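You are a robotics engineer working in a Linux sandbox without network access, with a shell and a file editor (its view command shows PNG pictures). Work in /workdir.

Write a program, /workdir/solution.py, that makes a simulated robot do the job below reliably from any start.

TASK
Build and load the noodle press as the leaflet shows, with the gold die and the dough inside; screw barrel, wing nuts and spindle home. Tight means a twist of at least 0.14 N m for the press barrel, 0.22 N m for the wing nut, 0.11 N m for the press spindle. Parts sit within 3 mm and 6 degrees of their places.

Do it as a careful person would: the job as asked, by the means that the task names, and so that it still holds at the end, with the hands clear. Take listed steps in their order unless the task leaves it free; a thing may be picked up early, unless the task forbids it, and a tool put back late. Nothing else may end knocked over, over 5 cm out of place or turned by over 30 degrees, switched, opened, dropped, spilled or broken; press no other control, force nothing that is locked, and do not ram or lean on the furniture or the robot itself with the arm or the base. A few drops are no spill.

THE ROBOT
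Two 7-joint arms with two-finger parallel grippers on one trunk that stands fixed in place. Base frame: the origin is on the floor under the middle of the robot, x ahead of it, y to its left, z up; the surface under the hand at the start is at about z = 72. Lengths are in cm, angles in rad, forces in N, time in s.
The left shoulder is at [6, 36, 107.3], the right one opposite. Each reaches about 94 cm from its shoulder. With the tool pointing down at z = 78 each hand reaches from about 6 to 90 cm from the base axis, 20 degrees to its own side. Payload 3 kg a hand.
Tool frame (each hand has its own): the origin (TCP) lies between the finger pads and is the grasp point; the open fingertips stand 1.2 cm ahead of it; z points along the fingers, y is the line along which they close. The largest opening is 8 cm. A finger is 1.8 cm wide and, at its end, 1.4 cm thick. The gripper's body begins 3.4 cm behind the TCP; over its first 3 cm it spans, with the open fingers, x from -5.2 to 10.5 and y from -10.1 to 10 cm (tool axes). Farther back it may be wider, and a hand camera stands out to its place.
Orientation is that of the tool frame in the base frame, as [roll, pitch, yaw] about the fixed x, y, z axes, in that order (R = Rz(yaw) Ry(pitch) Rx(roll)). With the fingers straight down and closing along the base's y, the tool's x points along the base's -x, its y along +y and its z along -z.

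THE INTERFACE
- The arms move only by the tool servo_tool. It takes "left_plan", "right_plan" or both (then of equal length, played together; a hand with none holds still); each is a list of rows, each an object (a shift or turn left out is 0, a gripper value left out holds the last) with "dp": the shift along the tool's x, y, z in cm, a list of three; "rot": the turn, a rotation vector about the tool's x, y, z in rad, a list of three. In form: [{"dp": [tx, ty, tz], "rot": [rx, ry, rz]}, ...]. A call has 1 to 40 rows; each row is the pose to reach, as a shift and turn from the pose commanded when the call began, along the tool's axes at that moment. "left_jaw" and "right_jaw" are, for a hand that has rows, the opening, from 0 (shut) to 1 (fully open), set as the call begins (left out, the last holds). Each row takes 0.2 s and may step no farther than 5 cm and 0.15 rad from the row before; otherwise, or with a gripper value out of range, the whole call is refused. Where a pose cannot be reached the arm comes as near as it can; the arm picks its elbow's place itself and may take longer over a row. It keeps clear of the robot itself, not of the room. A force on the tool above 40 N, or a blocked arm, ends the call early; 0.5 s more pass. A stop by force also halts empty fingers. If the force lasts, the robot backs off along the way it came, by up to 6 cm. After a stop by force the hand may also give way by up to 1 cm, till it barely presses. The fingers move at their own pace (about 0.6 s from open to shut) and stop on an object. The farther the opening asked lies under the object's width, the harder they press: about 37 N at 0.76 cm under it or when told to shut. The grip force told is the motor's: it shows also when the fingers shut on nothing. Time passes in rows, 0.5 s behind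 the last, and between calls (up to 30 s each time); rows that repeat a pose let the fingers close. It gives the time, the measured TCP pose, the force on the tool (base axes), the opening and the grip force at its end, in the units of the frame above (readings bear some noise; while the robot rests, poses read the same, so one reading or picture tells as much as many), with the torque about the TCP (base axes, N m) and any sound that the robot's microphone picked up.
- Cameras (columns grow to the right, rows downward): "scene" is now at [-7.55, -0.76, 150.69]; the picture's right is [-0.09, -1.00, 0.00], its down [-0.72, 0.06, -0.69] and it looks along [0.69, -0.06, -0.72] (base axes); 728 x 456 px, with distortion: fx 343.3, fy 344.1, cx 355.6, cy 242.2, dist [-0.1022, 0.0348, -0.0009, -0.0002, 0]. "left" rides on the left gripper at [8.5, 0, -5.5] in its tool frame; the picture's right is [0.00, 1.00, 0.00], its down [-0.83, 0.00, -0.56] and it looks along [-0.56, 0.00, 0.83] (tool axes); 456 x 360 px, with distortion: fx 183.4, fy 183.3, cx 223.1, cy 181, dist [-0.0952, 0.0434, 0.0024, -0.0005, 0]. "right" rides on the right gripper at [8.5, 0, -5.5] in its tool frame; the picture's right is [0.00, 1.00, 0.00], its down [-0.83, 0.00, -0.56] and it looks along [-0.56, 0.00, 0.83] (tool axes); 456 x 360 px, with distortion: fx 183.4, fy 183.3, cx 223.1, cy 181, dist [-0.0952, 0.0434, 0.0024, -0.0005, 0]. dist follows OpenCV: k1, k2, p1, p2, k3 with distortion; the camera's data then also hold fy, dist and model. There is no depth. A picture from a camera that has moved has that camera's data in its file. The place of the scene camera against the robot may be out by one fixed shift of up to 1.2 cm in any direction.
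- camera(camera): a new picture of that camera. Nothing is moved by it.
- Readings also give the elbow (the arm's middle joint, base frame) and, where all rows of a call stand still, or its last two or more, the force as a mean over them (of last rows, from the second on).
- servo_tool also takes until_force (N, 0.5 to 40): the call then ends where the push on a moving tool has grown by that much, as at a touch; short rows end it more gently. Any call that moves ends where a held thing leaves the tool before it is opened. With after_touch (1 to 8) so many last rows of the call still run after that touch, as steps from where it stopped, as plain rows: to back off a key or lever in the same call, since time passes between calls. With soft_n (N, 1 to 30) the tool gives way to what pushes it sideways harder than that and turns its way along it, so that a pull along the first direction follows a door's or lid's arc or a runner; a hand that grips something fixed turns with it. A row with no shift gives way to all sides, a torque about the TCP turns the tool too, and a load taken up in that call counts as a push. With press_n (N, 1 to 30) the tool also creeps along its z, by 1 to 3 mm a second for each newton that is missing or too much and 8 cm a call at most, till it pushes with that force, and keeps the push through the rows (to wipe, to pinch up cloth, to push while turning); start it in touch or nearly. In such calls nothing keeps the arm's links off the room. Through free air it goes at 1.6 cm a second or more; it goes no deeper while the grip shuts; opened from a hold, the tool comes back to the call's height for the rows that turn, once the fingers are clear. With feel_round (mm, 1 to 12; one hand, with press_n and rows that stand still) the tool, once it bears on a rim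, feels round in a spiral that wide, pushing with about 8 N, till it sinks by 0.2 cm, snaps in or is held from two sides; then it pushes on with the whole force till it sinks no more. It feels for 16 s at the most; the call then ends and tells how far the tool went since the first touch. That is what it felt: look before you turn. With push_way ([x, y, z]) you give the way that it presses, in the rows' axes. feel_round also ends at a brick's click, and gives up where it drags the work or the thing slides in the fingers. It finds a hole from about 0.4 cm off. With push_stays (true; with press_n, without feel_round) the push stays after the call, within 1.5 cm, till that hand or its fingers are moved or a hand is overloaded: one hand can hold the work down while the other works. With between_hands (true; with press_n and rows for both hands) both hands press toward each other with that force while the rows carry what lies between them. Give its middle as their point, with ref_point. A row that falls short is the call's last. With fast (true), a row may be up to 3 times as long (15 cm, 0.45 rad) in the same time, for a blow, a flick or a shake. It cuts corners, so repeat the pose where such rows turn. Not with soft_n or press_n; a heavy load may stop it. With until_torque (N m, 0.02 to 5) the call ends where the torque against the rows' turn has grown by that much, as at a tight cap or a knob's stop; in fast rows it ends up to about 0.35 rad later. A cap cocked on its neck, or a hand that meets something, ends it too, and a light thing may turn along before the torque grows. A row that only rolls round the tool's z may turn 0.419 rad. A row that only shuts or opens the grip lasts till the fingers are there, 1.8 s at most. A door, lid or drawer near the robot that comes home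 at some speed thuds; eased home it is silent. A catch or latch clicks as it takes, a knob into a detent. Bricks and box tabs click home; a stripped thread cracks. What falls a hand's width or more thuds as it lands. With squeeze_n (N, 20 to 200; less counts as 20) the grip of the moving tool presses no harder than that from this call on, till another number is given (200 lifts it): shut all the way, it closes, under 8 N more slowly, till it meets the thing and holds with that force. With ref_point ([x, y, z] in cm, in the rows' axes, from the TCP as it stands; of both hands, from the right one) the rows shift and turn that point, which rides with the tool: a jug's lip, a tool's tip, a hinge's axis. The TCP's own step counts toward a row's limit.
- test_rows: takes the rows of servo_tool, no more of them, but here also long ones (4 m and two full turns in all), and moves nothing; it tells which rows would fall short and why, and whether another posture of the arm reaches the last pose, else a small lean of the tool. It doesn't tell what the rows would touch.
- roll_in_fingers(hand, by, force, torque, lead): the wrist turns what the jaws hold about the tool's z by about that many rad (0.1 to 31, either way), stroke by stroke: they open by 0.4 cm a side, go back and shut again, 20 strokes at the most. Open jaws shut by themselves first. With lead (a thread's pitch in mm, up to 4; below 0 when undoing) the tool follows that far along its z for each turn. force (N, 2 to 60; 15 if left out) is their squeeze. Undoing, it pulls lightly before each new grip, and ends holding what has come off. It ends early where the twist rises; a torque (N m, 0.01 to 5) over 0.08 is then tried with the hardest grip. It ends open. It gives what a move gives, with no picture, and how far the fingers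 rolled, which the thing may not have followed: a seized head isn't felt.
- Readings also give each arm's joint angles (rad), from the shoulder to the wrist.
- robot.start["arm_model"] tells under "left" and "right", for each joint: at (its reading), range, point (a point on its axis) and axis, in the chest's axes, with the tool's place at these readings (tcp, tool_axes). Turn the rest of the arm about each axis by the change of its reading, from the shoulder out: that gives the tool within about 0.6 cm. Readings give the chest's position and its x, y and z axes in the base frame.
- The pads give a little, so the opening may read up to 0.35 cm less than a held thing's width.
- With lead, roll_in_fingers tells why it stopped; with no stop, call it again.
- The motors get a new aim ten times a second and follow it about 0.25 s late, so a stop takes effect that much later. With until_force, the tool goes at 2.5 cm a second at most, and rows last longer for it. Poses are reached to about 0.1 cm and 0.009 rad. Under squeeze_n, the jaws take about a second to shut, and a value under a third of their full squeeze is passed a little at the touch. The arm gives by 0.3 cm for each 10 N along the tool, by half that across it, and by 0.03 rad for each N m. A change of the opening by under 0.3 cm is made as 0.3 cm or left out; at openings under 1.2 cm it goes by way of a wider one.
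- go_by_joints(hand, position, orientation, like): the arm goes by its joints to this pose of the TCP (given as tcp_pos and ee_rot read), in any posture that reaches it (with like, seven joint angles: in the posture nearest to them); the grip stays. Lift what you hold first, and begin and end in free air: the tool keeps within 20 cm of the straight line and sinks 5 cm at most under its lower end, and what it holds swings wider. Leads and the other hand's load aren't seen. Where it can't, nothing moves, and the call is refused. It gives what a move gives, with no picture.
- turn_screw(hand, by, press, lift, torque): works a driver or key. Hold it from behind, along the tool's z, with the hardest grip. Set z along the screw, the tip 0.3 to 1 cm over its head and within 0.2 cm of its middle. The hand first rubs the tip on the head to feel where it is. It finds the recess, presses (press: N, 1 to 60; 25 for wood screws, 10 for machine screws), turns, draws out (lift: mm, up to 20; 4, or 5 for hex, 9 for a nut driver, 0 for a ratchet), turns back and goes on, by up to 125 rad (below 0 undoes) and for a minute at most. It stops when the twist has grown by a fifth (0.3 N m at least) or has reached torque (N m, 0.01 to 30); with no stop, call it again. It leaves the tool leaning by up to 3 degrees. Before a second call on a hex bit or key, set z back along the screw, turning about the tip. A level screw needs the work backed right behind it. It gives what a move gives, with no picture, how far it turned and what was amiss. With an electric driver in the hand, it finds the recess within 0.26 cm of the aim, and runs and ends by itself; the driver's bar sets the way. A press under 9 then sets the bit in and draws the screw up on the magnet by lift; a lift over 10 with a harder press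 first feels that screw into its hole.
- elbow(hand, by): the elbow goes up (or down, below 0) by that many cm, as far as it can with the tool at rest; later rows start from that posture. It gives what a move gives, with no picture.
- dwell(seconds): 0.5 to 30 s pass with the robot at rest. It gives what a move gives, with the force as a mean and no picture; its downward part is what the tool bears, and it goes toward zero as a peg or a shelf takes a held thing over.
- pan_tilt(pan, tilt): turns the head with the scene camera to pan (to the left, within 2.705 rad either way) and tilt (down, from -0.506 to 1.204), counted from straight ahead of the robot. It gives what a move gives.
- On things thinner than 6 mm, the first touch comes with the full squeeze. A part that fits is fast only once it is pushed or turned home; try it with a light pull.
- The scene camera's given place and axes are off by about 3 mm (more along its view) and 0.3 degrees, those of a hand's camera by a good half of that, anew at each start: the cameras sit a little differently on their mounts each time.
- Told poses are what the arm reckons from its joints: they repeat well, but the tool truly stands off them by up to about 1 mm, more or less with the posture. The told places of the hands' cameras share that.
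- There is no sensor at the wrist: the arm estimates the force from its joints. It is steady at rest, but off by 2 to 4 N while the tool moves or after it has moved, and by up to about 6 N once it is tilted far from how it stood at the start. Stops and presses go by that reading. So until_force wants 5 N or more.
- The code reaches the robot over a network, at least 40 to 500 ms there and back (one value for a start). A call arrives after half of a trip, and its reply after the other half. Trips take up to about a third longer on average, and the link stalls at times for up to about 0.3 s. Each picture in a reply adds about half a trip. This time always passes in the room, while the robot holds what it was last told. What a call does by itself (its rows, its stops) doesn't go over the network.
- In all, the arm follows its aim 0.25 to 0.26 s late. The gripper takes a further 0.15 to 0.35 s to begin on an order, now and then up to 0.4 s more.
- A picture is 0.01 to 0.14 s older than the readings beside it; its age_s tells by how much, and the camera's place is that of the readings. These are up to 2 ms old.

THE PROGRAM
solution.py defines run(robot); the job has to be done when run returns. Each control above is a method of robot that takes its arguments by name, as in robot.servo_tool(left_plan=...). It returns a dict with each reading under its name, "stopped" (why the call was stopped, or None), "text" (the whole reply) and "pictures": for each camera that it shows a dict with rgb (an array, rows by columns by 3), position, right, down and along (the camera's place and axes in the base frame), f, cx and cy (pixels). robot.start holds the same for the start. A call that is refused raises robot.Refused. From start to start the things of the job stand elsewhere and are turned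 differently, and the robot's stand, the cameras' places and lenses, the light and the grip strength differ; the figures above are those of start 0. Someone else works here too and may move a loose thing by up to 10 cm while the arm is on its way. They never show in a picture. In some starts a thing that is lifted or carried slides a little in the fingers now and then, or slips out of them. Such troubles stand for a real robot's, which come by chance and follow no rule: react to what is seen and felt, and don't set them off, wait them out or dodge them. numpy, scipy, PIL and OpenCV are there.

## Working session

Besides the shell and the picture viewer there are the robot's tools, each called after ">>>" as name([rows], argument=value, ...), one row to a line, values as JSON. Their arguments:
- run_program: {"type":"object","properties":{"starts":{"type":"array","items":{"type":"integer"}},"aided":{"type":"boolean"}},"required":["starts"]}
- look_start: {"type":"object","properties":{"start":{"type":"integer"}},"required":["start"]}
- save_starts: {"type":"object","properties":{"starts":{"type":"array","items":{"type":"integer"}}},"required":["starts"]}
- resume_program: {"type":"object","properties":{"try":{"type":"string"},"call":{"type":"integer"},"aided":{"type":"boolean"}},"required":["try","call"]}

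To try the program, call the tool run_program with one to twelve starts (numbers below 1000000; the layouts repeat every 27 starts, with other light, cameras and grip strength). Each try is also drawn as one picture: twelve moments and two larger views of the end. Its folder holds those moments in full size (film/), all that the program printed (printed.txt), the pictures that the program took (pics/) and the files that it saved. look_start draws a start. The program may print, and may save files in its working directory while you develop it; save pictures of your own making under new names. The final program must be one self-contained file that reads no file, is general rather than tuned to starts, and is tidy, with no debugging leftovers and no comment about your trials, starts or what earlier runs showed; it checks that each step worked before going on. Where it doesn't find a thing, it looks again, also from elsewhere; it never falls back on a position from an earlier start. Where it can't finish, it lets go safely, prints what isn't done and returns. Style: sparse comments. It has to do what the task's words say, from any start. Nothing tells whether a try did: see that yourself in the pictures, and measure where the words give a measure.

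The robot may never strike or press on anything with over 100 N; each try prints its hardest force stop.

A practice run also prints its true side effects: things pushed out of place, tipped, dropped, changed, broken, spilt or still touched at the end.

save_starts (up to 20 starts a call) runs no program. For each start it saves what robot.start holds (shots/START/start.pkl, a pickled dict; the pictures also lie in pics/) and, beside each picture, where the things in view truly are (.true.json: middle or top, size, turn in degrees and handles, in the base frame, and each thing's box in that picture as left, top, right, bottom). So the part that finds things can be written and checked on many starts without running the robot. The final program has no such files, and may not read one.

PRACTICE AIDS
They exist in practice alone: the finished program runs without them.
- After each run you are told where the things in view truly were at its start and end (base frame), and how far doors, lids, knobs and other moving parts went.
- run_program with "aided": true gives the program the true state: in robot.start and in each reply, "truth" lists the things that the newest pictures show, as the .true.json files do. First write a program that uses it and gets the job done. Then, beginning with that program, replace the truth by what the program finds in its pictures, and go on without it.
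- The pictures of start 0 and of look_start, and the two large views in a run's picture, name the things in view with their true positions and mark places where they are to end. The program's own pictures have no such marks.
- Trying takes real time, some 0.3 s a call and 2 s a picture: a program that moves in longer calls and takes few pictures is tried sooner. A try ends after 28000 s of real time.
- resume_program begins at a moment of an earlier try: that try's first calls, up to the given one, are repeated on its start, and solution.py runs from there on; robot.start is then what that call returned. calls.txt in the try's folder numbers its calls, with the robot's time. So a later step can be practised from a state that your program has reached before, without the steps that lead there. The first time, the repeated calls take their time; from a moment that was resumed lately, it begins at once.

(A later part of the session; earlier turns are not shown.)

```bash
cd /workdir; ls; ls runs | tail -20; wc -l src/*.py; ls tmp
```

```text
pics
runs
shots
solution.py
src
start0
tmp
032_start34
032_start35
032_start36
032_start37
032_start38
033_start14
033_start17
033_start6
034_start1
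034_start14
034_start16
034_start17
034_start18
034_start22
034_start6
034_start9
035_start11
035_start14
035_start6
035_start9
   91 src/10_geometry.py
  149 src/20_shapes.py
   53 src/30_body.py
  331 src/40_planning.py
  171 src/50_view.py
  164 src/55_find.py
  191 src/60_hand.py
  193 src/70_cell.py
  270 src/75_handling.py
  211 src/80_steps.py
 1824 total
base.py
bundle.py
closetest.py
collect.py
data.py
dev.py
dl.py
dry.py
dryall.sh
ex.sh
ex_head.txt
findtest.py
geo.py
last.sh
lib.py
list.py
m1.py
mkcollect.sh
mkdev.sh
mont.py
p1.txt
p2.txt
par.sh
plantest.py
reach.py
resume.py
sheet.py
sheet0.png
sheet1.png
sheet2.png
shifttest.py
t.py
t2.py
truthcell.py
v.png
v1.png
x.py
```

```bash
cd /workdir; cat src/00* src/10_geometry.py src/20_shapes.py src/30_body.py 2>/dev/null
```

```text
"""Builds and loads the noodle press. Lengths in cm, angles in rad, poses as 4 x 4 matrices in the base frame."""
import itertools
from collections import namedtuple
from functools import cached_property

import cv2
import numpy as np
from scipy.spatial.transform import Rotation

X, Y, Z = np.eye(3)
DOWN = np.diag([-1.0, 1.0, -1.0])
TABLE = 72.0


class Trouble(Exception):
    """A step did not work this time."""


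# ---------------------------------------------------------------- geometry

def turn(vector):
    vector = np.asarray(vector, float)
    return Rotation.from_rotvec(vector.reshape(-1, 3)).as_matrix().reshape(vector.shape[:-1] + (3, 3))


def rotvec(R):
    return Rotation.from_matrix(R[..., :3, :3]).as_rotvec()


def pose(p=(0, 0, 0), R=np.eye(3)):
    p, R = np.asarray(p, float), np.asarray(R, float)
    T = np.zeros(np.broadcast_shapes(p.shape[:-1], R.shape[:-2]) + (4, 4))
    T[..., :3, :3], T[..., :3, 3], T[..., 3, 3] = R, p, 1
    return T


def inv(T):
    return np.linalg.inv(T)


def carry(T, points):
    return points @ np.swapaxes(T[..., :3, :3], -1, -2) + T[..., None, :3, 3]


def shifted(T, by):
    return pose(T[..., :3, 3] + by, T[..., :3, :3])


def spin(angle):
    return pose(R=turn(np.multiply.outer(angle, Z)))


def dot(a, b):
    return np.sum(a * b, -1)


def norm(v):
    return np.linalg.norm(v, axis=-1)


def unit(v):
    return v / np.maximum(norm(v), 1e-9)[..., None]


def across(v, axis):
    return v - dot(v, axis)[..., None] * axis


def level(angle):
    return np.stack([np.cos(angle), np.sin(angle), np.zeros_like(angle, float)], -1)


def wrap(angle, period=2 * np.pi):
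    return (angle + period / 2) % period - period / 2


def swing(a, b):
    """Rotation vector of the shortest turn from direction a to direction b."""
    axis = np.cross(a, b)
    axis = np.where(norm(axis)[..., None] > 1e-6, axis, np.cross(a, [0.6, 0.8, 0]))
    return unit(axis) * np.arccos(np.clip(dot(a, b), -1, 1))[..., None]


def heading(T):
    return np.arctan2(T[..., 1, 0], T[..., 0, 0])


def tool(p, yaw, lean=(0, 0, 0)):
    return pose(p, turn(lean) @ turn(np.multiply.outer(yaw, Z)) @ DOWN)


# ---------------------------------------------------------------- shapes of the kit

class Solid:
    """A convex prism along its frame's z; a round one may taper."""

    def __init__(self, outline, z0, z1, frame=pose(), taper=1.0, is_round=False):
        outline = np.asarray(outline, float)
        low = np.c_[outline * taper, np.full(len(outline), z0)]
        high = np.c_[outline, np.full(len(outline), z1)]
        sides = unit(np.cross(np.roll(high, -1, 0) - high, high - low))
        edges = []
        for i in range(len(outline)):
            j = (i + 1) % len(outline)
            edges += [(high[i], high[j], sides[i], Z, True), (low[i], low[j], sides[i], -Z, True),
                      (low[j], high[j], sides[i], sides[j], not is_round)]
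        self.edges = [(*carry(frame, np.array(e[:2])), frame[:3, :3] @ e[2], frame[:3, :3] @ e[3], e[4]) for e in edges]
        self.normals = np.vstack([sides, Z, -Z]) @ frame[:3, :3].T
        self.offsets = dot(self.normals, carry(frame, np.vstack([high, high[0], low[0]])))
        self.corners = carry(frame, np.vstack([low, high]))
        lo, hi = high.min(0) - [0, 0, z1 - z0], high.max(0)
        self.to_local, self.half, self.is_round = inv(frame @ pose((lo + hi) / 2)), (hi - lo) / 2, is_round

    def inside(self, count):
        middle = self.corners.mean(0)
        rim = (self.corners + np.multiply.outer([0, 0.25, 0.5, 0.75], np.roll(self.corners, 1, 0) - self.corners)).reshape(-1, 3)
        return middle + 0.7 * (rim[::1 + len(rim) // count] - middle)

    def distance(self, points):
        q = np.abs(carry(self.to_local, points))
        q = np.c_[np.hypot(q[:, 0], q[:, 1]), q[:, 2]] - self.half[1:] if self.is_round else q - self.half
        return norm(np.maximum(q, 0)) + np.minimum(q.max(1), 0)

    def hides(self, points, eye, grown):
        gap = points @ self.normals.T - self.offsets - grown
        rate = (eye - points) @ self.normals.T
        t = -gap / np.where(np.abs(rate) < 1e-9, 1e-9, rate)
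        return np.where(rate < -1e-9, t, 0).max(1).clip(0) < np.where(rate < -1e-9, 1, t).min(1)


def ring(r, n=24):
    return r * level(np.arange(n) * 2 * np.pi / n)[:, :2]


def disc(r, z0, z1, x=0.0, r0=None):
    return Solid(ring(r * 1.005), z0, z1, pose([x, 0, 0]), (r0 or r) / r, True)


def slab(sx, sy, z0, z1, x=0.0, y=0.0):
    return Solid(np.array([[1, 1], [-1, 1], [-1, -1], [1, -1]]) * [sx / 2, sy / 2], z0, z1, pose([x, y, 0]))


def mouth(r, z, x=0.0, facing=1):
    """The edge of a hole in a flat face."""
    points = np.c_[ring(r * 1.015, 12) + [x, 0], np.full(12, z)]
    return [(a, b, facing * Z, facing * Z, True) for a, b in zip(points, np.roll(points, -1, 0))]


class Shape:
    def __init__(self, solids, mouths=(), spacing=0.4, tinted=1):
        self.solids = solids
        rows = []
        for a, b, n1, n2, sharp in sum([s.edges for s in solids] + list(mouths), []):
            count = max(1, round(norm(b - a) / spacing))
            for k in range(count):
                rows.append([*(a + (b - a) * (k + 0.5) / count), *unit(b - a), *n1, *n2, sharp, norm(b - a) / count])
        rows = np.array(rows)
        self.points, self.tangents, self.faces1, self.faces2 = (rows[:, i:i + 3] for i in (0, 3, 6, 9))
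        self.sharp, self.lengths = rows[:, 12] > 0, rows[:, 13]
        self.corners = np.vstack([s.corners for s in solids])
        self.radius = norm(self.corners).max()
        self.core = np.vstack([solid.inside(33 // tinted) for solid in solids[:tinted]])
        chosen, gap = [], np.full(len(rows), 9.0)
        while gap.max() > 1.0:
            chosen.append(self.points[gap.argmax()])
            gap = np.minimum(gap, norm(self.points - chosen[-1]))
        self.hull = np.array(chosen)


def wing(side):
    """Only the edges of its flat faces show: the narrow ones mirror what is around them."""
    outline = np.array([(0.7, 0.2), (1.1, 0.3), (1.9, 1.1), (1.9, 2.1), (1.2, 2.1), (0.7, 1.2)]) - [0, 1.05]
    solid = Solid(outline, -0.17, 0.17, spin(np.pi * (side < 0)) @ pose(R=turn(X * np.pi / 2)))
    solid.edges = [(a, b, face, face, True) for a, b, _, face, _ in solid.edges if abs(face[1]) > 0.9]
    return solid


def holes(r, z0, z1, xs=(0,)):
    return [mouth(r, z, x, facing) for x in xs for z, facing in ((z0, -1), (z1, 1))]


POST = 7.0
SHAPES = {
    'board': Shape([slab(63.9, 29.9, -0.6, 0)], spacing=2),
    'rails': Shape([slab(0.96, 15.9, 0, 1.2, x) for x in (-4.5, 4.5)], spacing=1),
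    'block': Shape([slab(5, 5, 0, 2.75)], [mouth(0.69, 2.75)]),
    'leaflet': Shape([slab(44, 19.3, 0, 0.5, y=9.3),
                      Solid([(22, 30), (-22, 30), (-22, 0), (22, 0)], -0.3, 0.4, pose(R=turn(X * 1.1)))], spacing=3),
    'stand': Shape([slab(19.92, 10.92, 0, 1.2)]
                   + [disc(r, z0, z1, x) for x in (-POST, POST)
                      for r, z0, z1 in ((0.93, 1.2, 6.55), (0.64, 6.55, 15.55), (0.36, 15.55, 18.25))],
                   [mouth(2.87, 1.2)], spacing=0.6),
    'cup': Shape([disc(2.86, -1.85, 1.75, r0=2.5)], [mouth(2.58, 1.75)]),
    'bridge': Shape([slab(17.56, 5.78, -0.8, 0.15), disc(2.16, 0.15, 0.75)],
                    [mouth(1.85, 0.75), *holes(0.71, -0.8, 0.15, (-POST, POST))], spacing=0.6),
    'die': Shape([disc(1.76, -0.5, 0.42)]),
    'ribbon die': Shape([disc(1.76, -0.5, 0.42)]),
    'barrel': Shape([disc(2.65, -2.9, -1.65), disc(2.04, -1.65, 2.87)], [mouth(1.77, 2.87), mouth(2.2, -2.9, facing=-1)], tinted=2),
    'dough': Shape([disc(1.43, -1.55, 1.4)]),
    'piston': Shape([disc(1.6, -1.45, -0.5), disc(0.87, -0.5, 1.38)]),
    'yoke': Shape([slab(17.54, 2.97, -0.6, 0.55)], holes(0.46, -0.6, 0.55, (-POST, POST)) + holes(0.63, -0.6, 0.55), spacing=0.6),
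    'nut': Shape([disc(0.78, -1.05, 0.06), wing(1), wing(-1)], holes(0.45, -1.05, 0.06), spacing=0.3, tinted=3),
    'spindle': Shape([Solid(ring(2.24, 6)[:, ::-1] * [-1, 1], 1.58, 3.1), disc(0.52, -3.1, 1.58)]),
    'elbow room': Shape([disc(6, -2, 2)], spacing=3),
    'pads': Shape([slab(1.73, 0.92, -0.47, 1.04, y=y) for y in (-4.46, 4.46)], spacing=0.2),
    'finger': Shape([slab(1.8, 1.45, -0.5, 1.1, y=0.68),
                     Solid([(1.4, 0.1), (0.9, -0.4), (2.1, -3.5), (3.7, -3.5), (3.0, -1.5)], -0.95, 0.95, pose(R=np.array([Y, Z, X]).T))]),
}


class Thing:
    def __init__(self, kind, T):
        self.kind, self.shape, self.T = kind, SHAPES[kind], T

    @property
    def p(self):
        return self.T[:3, 3]

    @property
    def up(self):
        """The vertical in the thing's own axes."""
        return self.T[2, :3]


def clearance(balls, things):
    """The least gap between each set of balls (x, y, z, r) and the things."""
    flat = balls.reshape(-1, 4)
    gaps = np.full(len(flat), 3.0)
    for thing in things:
        corners = carry(thing.T, thing.shape.corners)
        near = np.flatnonzero(flat[:, 2] - flat[:, 3] < corners[:, 2].max() + 3)
        outside = np.maximum(corners.min(0) - flat[near, :3], flat[near, :3] - corners.max(0)).max(1)
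        near = near[outside < flat[near, 3] + 3]
        if len(near):
            local = carry(inv(thing.T), flat[near, :3])
            for solid in thing.shape.solids:
                gaps[near] = np.minimum(gaps[near], solid.distance(local) - flat[near, 3])
    return gaps.reshape(balls.shape[:-1]).min(-1)


# ---------------------------------------------------------------- the arm's reach and bulk

SIDES = {'right': 1, 'left': -1}
UPPER_ARM, FOREARM, WRIST_OFFSET, WRIST_BACK = 32.66, 39.28, 8.8, 20.7
ROLL_RANGE = (-3.45, 1.9)
TIP = 1.25
PALM = np.array([(0, y, z, r) for y in np.linspace(-8.3, 8.3, 9) for z, r in ((-5.3, 2.0), (-8.0, 2.3))]
                + [(x, y, -4.3, 0.9) for x in (-1, 1) for y in (-9.2, 9.2)]
                + [(-3.7, 0, -6, 2), (9.4, 0, -6.2, 1.9), (3.5, 0, -8.8, 1), (5.3, 0, -8, 1), (7.1, 0, -7.2, 1)]
                + [(0, 0, z, 4.6) for z in (-13, -16.5, -20.5, -25)] + [(0, y, -12.7, 2.6) for y in (-6.5, 6.5)])
FINGER = np.array([(x, y, z, 0.45) for x in (-0.45, 0.45) for y in (0.45, 0.95) for z in (0.8, 0.0)]
                  + [(0, 1.1, -1.2, 0.95), (0, 1.6, -2.5, 1.05)])
TIPS = np.array([(x, y, TIP, 0) for x in (-0.9, 0.9) for y in (0, 1.4)])


def paired(balls, opening):
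    """Both fingers' balls at each opening."""
    one = balls + np.multiply.outer(np.asarray(opening) / 2, [0, 1, 0, 0])[..., None, :]
    return np.concatenate([one, one * [1, -1, 1, 1]], -2)


def placed(T, balls):
    centres = carry(T, balls[..., :3])
    return np.concatenate([centres, np.broadcast_to(balls[..., 3:], centres.shape[:-1] + (1,))], -1)


def posture(hand, T):
    """For tool poses: the reach to spare, the last joint's angle and the balls of wrist and forearm."""
    side = SIDES[hand]
    shoulder = np.array([6, -36 * side, 107.3])
    x, z = T[..., :3, 0], T[..., :3, 2]
    joint = T[..., :3, 3] - WRIST_BACK * z
    back = unit(across(shoulder - joint, z))
    for settled in (False, True):
        wrist = joint + WRIST_OFFSET * back
        span, line = norm(wrist - shoulder), unit(wrist - shoulder)
        bend = np.arccos(np.clip((span ** 2 + FOREARM ** 2 - UPPER_ARM ** 2) / (2 * span * FOREARM), -1, 1)) + 0.21
        forearm = np.cos(bend)[..., None] * line - np.sin(bend)[..., None] * unit(across(Z, line))
        if not settled:
            back = -unit(across(forearm + line, z))
    in_plane = np.hypot(dot(line, back), dot(line, z))
    pitch = np.arctan2(-dot(line, back), dot(line, z)) - np.arccos(np.clip(np.cos(bend) / in_plane, -1, 1))
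    roll = wrap(side * np.arctan2(dot(np.cross(back, x), z), dot(back, x)) + 0.785) - 0.785
    spare = np.minimum.reduce([UPPER_ARM + FOREARM - 0.15 - span, 10 * (pitch + 0.45),
                               10 * (roll - ROLL_RANGE[0]), 10 * (ROLL_RANGE[1] - roll)])
    inner = side * np.cross(z, back)
    links = [(wrist - b * back + i * inner - f * forearm, r) for b, i, f, r in (
        (4.4, 0, 0, 5.0), (0, 0, 0, 5.4), (0, 4, 0, 5.6), (0, 8, 0, 5.2), (0, 8.5, 6, 3.6), (0, 8.5, 11, 3.4),
        (0, 6, 17, 4.4), (0, 0, 23, 6.2), (0, 0, 31, 6.2))]
    balls = np.stack([np.concatenate([c, np.full(c.shape[:-1] + (1,), r)], -1) for c, r in links], -2)
    return spare, roll, balls
```

```bash
cd /workdir; cat src/40_planning.py
```

```text
# ---------------------------------------------------------------- choosing grasps and resting places

FIXED = ('board', 'rails', 'block', 'leaflet', 'stand')
ROUND = ('cup', 'die', 'barrel', 'dough', 'piston', 'spindle')
BARS = ('bridge', 'yoke')
STAND_LEEWAY = 4.3
SEAT_HEIGHT = {'cup': 2.8, 'bridge': 7.4, 'die': 8.1, 'barrel': 10.5, 'dough': 10.2, 'piston': 13.3, 'yoke': 16.2,
               'nut': 17.85, 'spindle': 18.5}

# axis: the part's axis along which the fingers close (None: across a round part); rise: the TCP above the anchor
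Hold = namedtuple('Hold', 'axis anchor rise width opening use cost pinch', defaults=('', 0, False))
STANDING_HOLDS = {
    'cup': [Hold(None, (0, 0, 0), 1.0, 5.5, 7.4, 'seat')],
    'bridge': [Hold(Y, (x, 0, 0), 0.6, 5.8, 7.6, '', abs(x)) for x in (0, -2.5, 2.5, -4.5, 4.5)]
    + [Hold(Y, (0, y, 0), 0.65, 1.75, 2.5, 'seat', 0, True) for y in (-2.03, 2.03)],
    'die': [Hold(None, (0, 0, 0), 1.05, 3.6, 5.2, 'seat')],
    'barrel': [Hold(None, (0, 0, 0), 2.3, 4.0, 6.0, 'seat'), Hold(None, (0, 0, 0), 2.8, 5.3, 7.0, '', 9)],
    'dough': [Hold(None, (0, 0, 0), 0.8, 2.78, 4.6, 'seat')],
    'piston': [Hold(None, (0, 0, 0), 1.5, 1.68, 3.6, 'seat'), Hold(None, (0, 0, 0), 0.0, 3.2, 4.8, '', 4)],
    'yoke': [Hold(Y, (x, 0, 0), 0.8, 3.0, 4.6, 'seat' if abs(x) < 3 else '', abs(x)) for x in (0, -2.5, 2.5, -5, 5, -7, 7)],
    'nut': [Hold(X, (0, 0, 0), 0.85, 3.8, 5.2, 'seat')],
    'spindle': [Hold(None, (0, 0, 2.35), 0.45, 4.2, 6.2, 'seat')],
}
LYING_HOLDS = {
    'cup': [Hold(None, (0, 0, 0.6), 0.2, 5.3, 7.4, 'tip up')],
    'bridge': [Hold(Z, (x, 0, -0.3), 2.0, 1.0, 3.0) for x in (-3.5, 3.5)],
    'die': [Hold(None, (0, 0, 0.3), 0.2, 3.6, 5.2, 'tip up')],
    'barrel': [Hold(None, (0, 0, 1.2), 0.2, 4.0, 6.2, 'tip up')],
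    'dough': [Hold(None, (0, 0, 0.4), 0.1, 2.78, 4.6, 'tip up')],
    'piston': [Hold(None, (0, 0, 1.0), 0.1, 1.68, 3.8, 'tip up'), Hold(None, (0, 0, -0.7), 0.2, 3.2, 4.8, '', 2)],
    'yoke': [Hold(Z, (0, 0, 0), 1.0, 1.2, 3.2)],
    'nut': [Hold(Z, (0, 0, -0.25), 0.0, 1.56, 4.0), Hold(X, (0, 0, 0.75), 0.0, 3.7, 5.2, 'tip up', 3)],
    'spindle': [Hold(None, (0, 0, 2.45), 0.1, 4.2, 6.2, 'tip up', 1), Hold(None, (0, 0, 0.3), 0.4, 1.0, 3.4),
                Hold(Z, (0, 0, 2.35), 1.95, 1.6, 3.8, '', 6)],
}
Grasp = namedtuple('Grasp', 'hand T hold opening in_hand cost')
Move = namedtuple('Move', 'grasp place cost')


def standing(part):
    return abs(part.up[2]) > 0.7


def floor_height(points, world):
    """The height of the table, board or stand base under each point."""
    height = np.full(points.shape[:-1], TABLE)
    for thing in world:
        if thing.kind in ('board', 'stand'):
            plate = thing.shape.solids[0]
            local = carry(plate.to_local @ inv(thing.T), points)
            top = carry(thing.T, plate.corners)[:, 2].max()
            height = np.where((np.abs(local[..., :2]) < plate.half[:2] + 0.1).all(-1), np.maximum(height, top), height)
    return height


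def tip_room(T, openings, world):
    tips = np.concatenate([placed(T, paired(TIPS, o))[..., :3] for o in openings], -2)
    return (tips[..., 2] - floor_height(tips, world)).min(-1)


def bulk(hand, T):
    spare, _, arm = posture(hand, T)
    return spare, np.concatenate([placed(T, PALM), arm], -2)


def room(balls, world):
    """Clearance from the things and the table."""
    return np.minimum(clearance(balls, world), (balls[..., 2] - balls[..., 3]).min(-1) - TABLE)


def strain(hand, T, opening, world):
    """How awkward each tool pose is; infinite where it is out of reach or touches something."""
    cost = np.full(len(T), np.inf)
    spare, balls = bulk(hand, T)
    ok = np.flatnonzero(spare > 0)
    if len(ok):
        gap = room(balls[ok], world)
        fingers = placed(T[ok], paired(FINGER, np.broadcast_to(opening, len(T))[ok]))
        play = clearance(fingers, [t for t in world if t.kind != 'board'])
        cost[ok] = np.where((gap < 0.3) | (play < 0.05), np.inf,
                            5 * (1.5 - gap).clip(0) + 25 * (0.8 - gap).clip(0) + 12 * (0.6 - play).clip(0)
                            + 2 * (2 - spare[ok]).clip(0))
    return cost


def grasp_poses(part, hold, pitches, turn_step, twists=(0,), backs=(0,)):
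    """Tool poses for one hold, with the twist of the fingers against the part, the pitch and the shortfall."""
    axis = part.T[:3, 2]
    upward = axis * np.sign(axis[2]) if standing(part) else Z
    if hold.axis is None and standing(part):
        closings, twists = unit(across(level(np.arange(0, 2 * np.pi - 0.01, turn_step)), upward)), (0,)
    else:
        along = np.cross(Z, axis) if hold.axis is None else part.T[:3, :3] @ hold.axis
        closings = np.outer([1, -1], unit(across(along, upward)))
    index, twist, pitch, back = (a.ravel() for a in np.meshgrid(range(len(closings)), twists, pitches, backs))
    y = np.einsum('nij,nj->ni', turn(np.outer(twist, Z)), closings[index])
    z = np.einsum('nij,nj->ni', turn(y * pitch[:, None]), -unit(across(Z, y)))
    p = carry(part.T, np.array([hold.anchor], float)) + hold.rise * upward - back[:, None] * unit(across(z, Z))
    return pose(p, np.stack([np.cross(y, z), y, z], -1)), twist, pitch, back


def grasps(part, world, hands, use=None, fine=False, most=40):
    """The workable grasps of a part, best first. With use, only those for seating it or for tipping it up."""
    found = []
    for hold in (STANDING_HOLDS if standing(part) else LYING_HOLDS)[part.kind]:
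        if hold.use != use and (use or hold.pinch):
            continue
        pitches = np.radians([0] if use == 'seat' else [-51, -47, -43, 43, 47, 51] if use else
                             np.arange(-50, 51, 2.5 if fine else 12.5))
        twists = np.radians(np.arange(-45, 46, 3)) if fine and part.kind in ('nut', 'spindle', 'yoke') else (0,)
        T, twist, pitch, back = grasp_poses(part, hold, pitches, np.radians(3 if fine else 15), twists,
                                            (0, 0.5) if fine else (0,))
        opening = np.minimum(hold.opening + 1.5 * np.abs(twist), 8)
        lift = (0.08 - tip_room(T, (opening, hold.width), world)).clip(0)
        T[:, 2, 3] += lift
        anchor = carry(part.T, np.array([hold.anchor], float))[0]
        lowest_tip = placed(T, paired(TIPS, hold.width))[..., 2].min(-1)
        too_high = (lowest_tip - anchor[2] - max(0, hold.rise - 1.1) + 0.3).clip(0)
        base = hold.cost + 4 * np.abs(pitch) * (not use) + 14 * np.abs(twist) + 8 * back + 3 * lift + 15 * too_high
        keep = np.flatnonzero((too_high < 0.55) & ((use != 'tip up') | (T[:, :3, 2] @ part.T[:3, 2] < 0)))
        for hand in hands:
            cost = base[keep] + strain(hand, T[keep], opening[keep], world)
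            order = np.argsort(cost)[:min(most, np.isfinite(cost).sum())]
            if not len(order):
                continue
            way = shifted(T[keep[order], None], np.outer([0, 1.2, 2.5, 5], Z))
            wide = np.repeat(opening[keep[order], None], 4, 1)
            free = np.isfinite(strain(hand, way.reshape(-1, 4, 4), wide.ravel(), world)).reshape(-1, 4)
            free &= clearance(placed(way, PALM), [part]) > 0.1
            free &= hold.pinch | (clearance(placed(way, paired(FINGER, wide)), [part]) > -0.1)
            for i in order[free.all(1)]:
                k = keep[i]
                gripped = pose(anchor) @ spin(twist[k]) @ pose(-anchor) @ part.T
                found.append(Grasp(hand, T[k], hold, opening[k], inv(T[k]) @ gripped, cost[i]))
    return sorted(found, key=lambda g: g.cost)


def any_grasps(part, world):
    found = grasps(part, world, SIDES)
    if not found or found[0].cost > 12:
        found = sorted(found + grasps(part, world, SIDES, fine=True), key=lambda g: g.cost)
    return found


def seats(kind, stand, stud=0.0):
    """The poses in which a part sits right on the stand."""
    turns = np.array([0, np.pi]) if kind in BARS else np.arange(48) * np.pi / 24
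    return stand.T @ pose([stud, 0, SEAT_HEIGHT[kind]]) @ spin(turns)


def finished_press(stand):
    return [Thing(kind, seats(kind, stand)[0]) for kind in ('cup', 'bridge', 'barrel', 'yoke')]


def seat_strain(hand, in_hand, width, targets, world):
    """How awkward it is to bring the held part down to each target, as far as the fingers go."""
    T = targets @ inv(in_hand)
    things = [t for t in world if t.kind not in ('cup', 'die', 'barrel', 'dough', 'piston') or norm(t.p - targets[0, :3, 3]) > 8]
    rise = np.clip(95 - T[0, 2, 3], 1, 9)
    return np.max([strain(hand, shifted(T, h * Z), width + 0.8, things) for h in (0.7, rise / 2, rise)], 0)


def seating_hands(kind, targets, world):
    """The hands that can best seat this kind of part."""
    sample = Thing(kind, targets[0])
    costs = dict.fromkeys(SIDES, np.inf)
    for hold, hand in itertools.product([h for h in STANDING_HOLDS[kind] if h.use == 'seat'], SIDES):
        for T in grasp_poses(sample, hold, [0], np.pi)[0]:
            costs[hand] = min(costs[hand], seat_strain(hand, inv(T) @ sample.T, hold.width, targets, world).min())
    return [hand for hand in SIDES if costs[hand] < min(costs.values()) + 3]


def resting_poses(part, world, upright):
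    """Where the part could be put down, and a cost for each pose."""
    headings = spin(np.arange(24) * np.pi / 12)
    R = part.T[:3, :3]
    if upright:
        R = turn(swing(R[:, 2], Z)) @ R
        headings = headings @ spin(-heading(R))
    if part.kind == 'spindle' and upright:
        block = next(t for t in world if t.kind == 'block')
        return shifted(headings @ pose(R=R), block.p + 4.0 * Z), np.zeros(24)
    board = next(t for t in world if t.kind == 'board')
    others = [t for t in world if t is not board]
    grid = np.array([(x, y, 0) for x in np.arange(-29, 29.1, 1.45) for y in np.arange(-12.5, 7, 1.3)])
    spots = carry(board.T, grid) - (part.shape.corners @ R.T)[:, 2].min() * Z
    spots = spots[clearance(np.c_[spots, np.full(len(spots), 2.0)][:, None], others) > 0]
    poses = shifted(headings @ pose(R=R), spots[:, None])
    hull = part.shape.hull[::2]
    outline = carry(poses[:, :1] if part.kind in ROUND and upright else poses, hull[(hull @ R.T)[:, 2] < 1.5])
    edge = (board.shape.solids[0].half[:2] - np.abs(carry(inv(board.T), outline))[..., :2]).min((-1, -2))
    gap = clearance(np.concatenate([outline, np.full(outline.shape[:-1] + (1,), 0.4)], -1), others)
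    overhang = 3.5 if part.kind in BARS else -0.8
    cost = np.where((gap < 0.4) | (edge < -overhang), np.inf, 3 * (2.4 - gap).clip(0) + 2 * (1.5 - edge).clip(0))
    cost = np.broadcast_to(cost + 0.08 * norm(spots - part.p)[:, None], poses.shape[:2])
    return poses[np.isfinite(cost)], cost[np.isfinite(cost)]


def following_grasps(kind, T, use, world):
    """The grasps for this use on a part resting at T, in the part's frame, with their openings."""
    sample, found = Thing(kind, T), []
    for hold in (STANDING_HOLDS if standing(sample) else LYING_HOLDS)[kind]:
        if hold.use == use and hold.anchor[0] == 0:
            G = grasp_poses(sample, hold, np.radians([-47, 47] if use == 'tip up' else [0]), np.pi / 2)[0]
            G[:, 2, 3] += (0.08 - tip_room(G, (hold.width,), [t for t in world if t.kind == 'board'])).clip(0)
            found += [(inv(T) @ g, hold.opening) for g in G if use == 'seat' or g[:3, 2] @ T[:3, 2] < 0 < g[2, 0]]
    return found


def place_strain(grasp, poses, world, slants):
    """Tool poses that put the held part down, if need be slanted toward how it was taken, and how awkward each is."""
    cost, best = np.full(len(poses), np.inf), poses.copy()
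    level_poses, centre = poses @ inv(grasp.in_hand), poses[:, :3, 3]
    lean = swing(level_poses[:, :3, 2], -Z)
    for slant in slants:
        T = pose(centre + 0.7 * slant * Z, turn(unit(lean) * slant)) @ pose(-centre) @ level_poses
        drop = (0.03 - tip_room(T, (grasp.opening, grasp.hold.width), world)).clip(0)
        T[:, 2, 3] += drop
        here = strain(grasp.hand, T, grasp.opening, world) + 16 * slant + np.where(drop > 0.7, np.inf, 10 * drop)
        best[here < cost], cost = T[here < cost], np.minimum(cost, here)
        if np.min(cost) < 2:
            break
    return best, cost + 3 * norm(lean)


def plan_move(part, world, options, upright, follow=None, future=()):
    """The best way to put the part down elsewhere. follow: the hands and the use of the grasp that is to come next."""
    later = [*world, *future]
    poses, base = resting_poses(part, later, upright) if options else ([], None)
    if not len(poses):
        return None
    nexts = list(itertools.product(follow[0], following_grasps(part.kind, poses[0], follow[1], world))) if follow else []
    if nexts:
        near = np.any([posture(hand, poses @ G)[0] > 0.5 for hand, (G, _) in nexts], 0)
        poses, base = poses[near], base[near]
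    slants = (0, 0.13, 0.26) if upright and part.kind != 'spindle' else (0,)
    best, tried, after = None, [], np.full(len(poses), np.nan if nexts else 0.0)
    for grasp in options:
        if not len(poses) or len(tried) >= 10 or best and (grasp.cost > best.cost - 4 or len(tried) >= 4):
            break
        if any(g.hand == grasp.hand and g.hold is grasp.hold and g.T[2, :3] @ grasp.T[2, :3] > 0.995
               and (part.kind in ROUND and standing(part) or g.T[:3, 1] @ grasp.T[:3, 1] > 0.9) for g in tried):
            continue
        tried.append(grasp)
        spare, roll, _ = posture(grasp.hand, poses @ inv(grasp.in_hand))
        cost = grasp.cost + base + 0.8 * np.abs(roll - posture(grasp.hand, grasp.T)[1])
        order = np.flatnonzero(spare > -1)[np.argsort(cost[spare > -1])][:1500]
        for batch in np.split(order, range(150, len(order), 300)):
            if not len(batch) or best and cost[batch[0]] > best.cost - 4:
                break
            new = batch[np.isnan(after[batch])]
            if len(new):
                after[new] = np.min([strain(hand, poses[new] @ G, opening, later) for hand, (G, opening) in nexts], 0)
            batch = batch[np.isfinite(after[batch])]
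            if len(batch):
                T, total = place_strain(grasp, poses[batch], world, slants)
                total += cost[batch] + after[batch]
                if total.min() < (best.cost if best else np.inf):
                    best = Move(grasp, T[total.argmin()], total.min())
    return best


def plan_step(part, world, hands, targets, future=(), leeway=0):
    """The next thing to do with a part: a grasp to seat it (no place), or a move that brings that nearer."""
    if part.up[2] > 0.997 - 0.0003 * leeway and targets is not None:
        for grasp in grasps(part, world, hands, 'seat')[:12]:
            if grasp.cost < 22 + leeway and np.isfinite(seat_strain(grasp.hand, grasp.in_hand, grasp.hold.width, targets, world)).any():
                return Move(grasp, None, grasp.cost)
    if part.up[2] < -0.7 or part.kind in BARS and not standing(part):
        return None
    if part.kind == 'spindle':
        hands = ['right' if next(t for t in world if t.kind == 'block').p[1] < 0 else 'left']
    if standing(part):
        upright, use = True, 'seat'
    else:
        move = plan_move(part, world, grasps(part, world, SIDES, 'tip up'), True, (hands, 'seat'), future)
        if move and move.cost < 30 + leeway:
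            return move
        upright, use = False, 'tip up'
    options = any_grasps(part, world)
    return (plan_move(part, world, options, upright, (hands, use), future)
            or plan_move(part, world, options, upright, (list(SIDES), use), future))


def stand_strain(stand):
    """How hard it is for the right hand to work over the stand's middle, and for either hand over its studs."""
    def spare(hand, x, z):
        return posture(hand, tool(carry(stand.T, np.array([[x, 0, z]]))[0], 0.0))[0]

    studs = min(max(spare(hand, x, 21) for hand in SIDES) for x in (-POST, POST))
    return 25 * max(0, 1.0 - spare('right', 0, 23.5)) + 25 * max(0, 0.45 - studs)


def plan_shift(stand, home, world, part=None):
    """Plans to lift the stand by one post and slide it, so that it is in reach and the part can be grasped."""
    others = [t for t in world if t is not stand]
    options = grasps(part, [t for t in others if t is not part], SIDES, fine=True, most=700) if part else []
    balls = np.array([bulk(g.hand, g.T)[1] for g in options[:1500]])
    base = np.array([g.cost for g in options[:1500]])
    rim = stand.shape.hull[stand.shape.hull[:, 2] < 1.3]
    loose = [t for t in others if t.kind != 'board']

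    def rim_gap(T):
        return clearance(placed(T, np.c_[rim, np.zeros(len(rim))])[None], loose)[0]

    def worth(T):
        moved = Thing('stand', T)
        cost = stand_strain(moved) + (norm(T[:3, 3] - home) > STAND_LEEWAY) * (6 if part else 30)
        if part:
            gap = clearance(balls, [moved]) if len(balls) else np.zeros(0)
            cost += np.min(base + 5 * (1.5 - gap).clip(0) + 25 * (0.9 - gap).clip(0) + 30 * (gap < 0.4), initial=99)
        return cost

    best, least = None, worth(stand.T) - 3
    for end in (-1, 1):
        post, pivot = carry(stand.T, np.array([[end * POST, 0, 15.2], [-end * 10, 0, 15.2]]))
        T = tool(post, np.arange(24) * np.pi / 12)
        grips = [(strain(hand, T, 3.2, others) + np.abs(posture(hand, T)[1] + 0.8) * 0.3, hand) for hand in SIDES]
        costs, hand = min(grips, key=lambda g: g[0].min())
        for dx, dy in itertools.product((0, -2, -4, -6), np.arange(-9, 9.1, 1.0)) if np.isfinite(costs.min()) else ():
            step = np.array([dx, dy, 0.0])
            motion = pose(post + step, turn(swing(unit(post - pivot), unit(post + step - pivot)))) @ pose(-post)
            grip = T[costs.argmin()]
            if rim_gap(motion @ stand.T) < min(0.5, rim_gap(stand.T) - 0.1) or posture(hand, motion @ grip)[0] < 0.3:
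                continue
            cost = worth(motion @ stand.T) + 0.4 * abs(dy) + 1.2 * abs(dx)
            if cost < least:
                best, least = Move(Grasp(hand, grip, None, 3.2, inv(grip) @ stand.T, 0), motion @ grip, cost), cost
    return best
```

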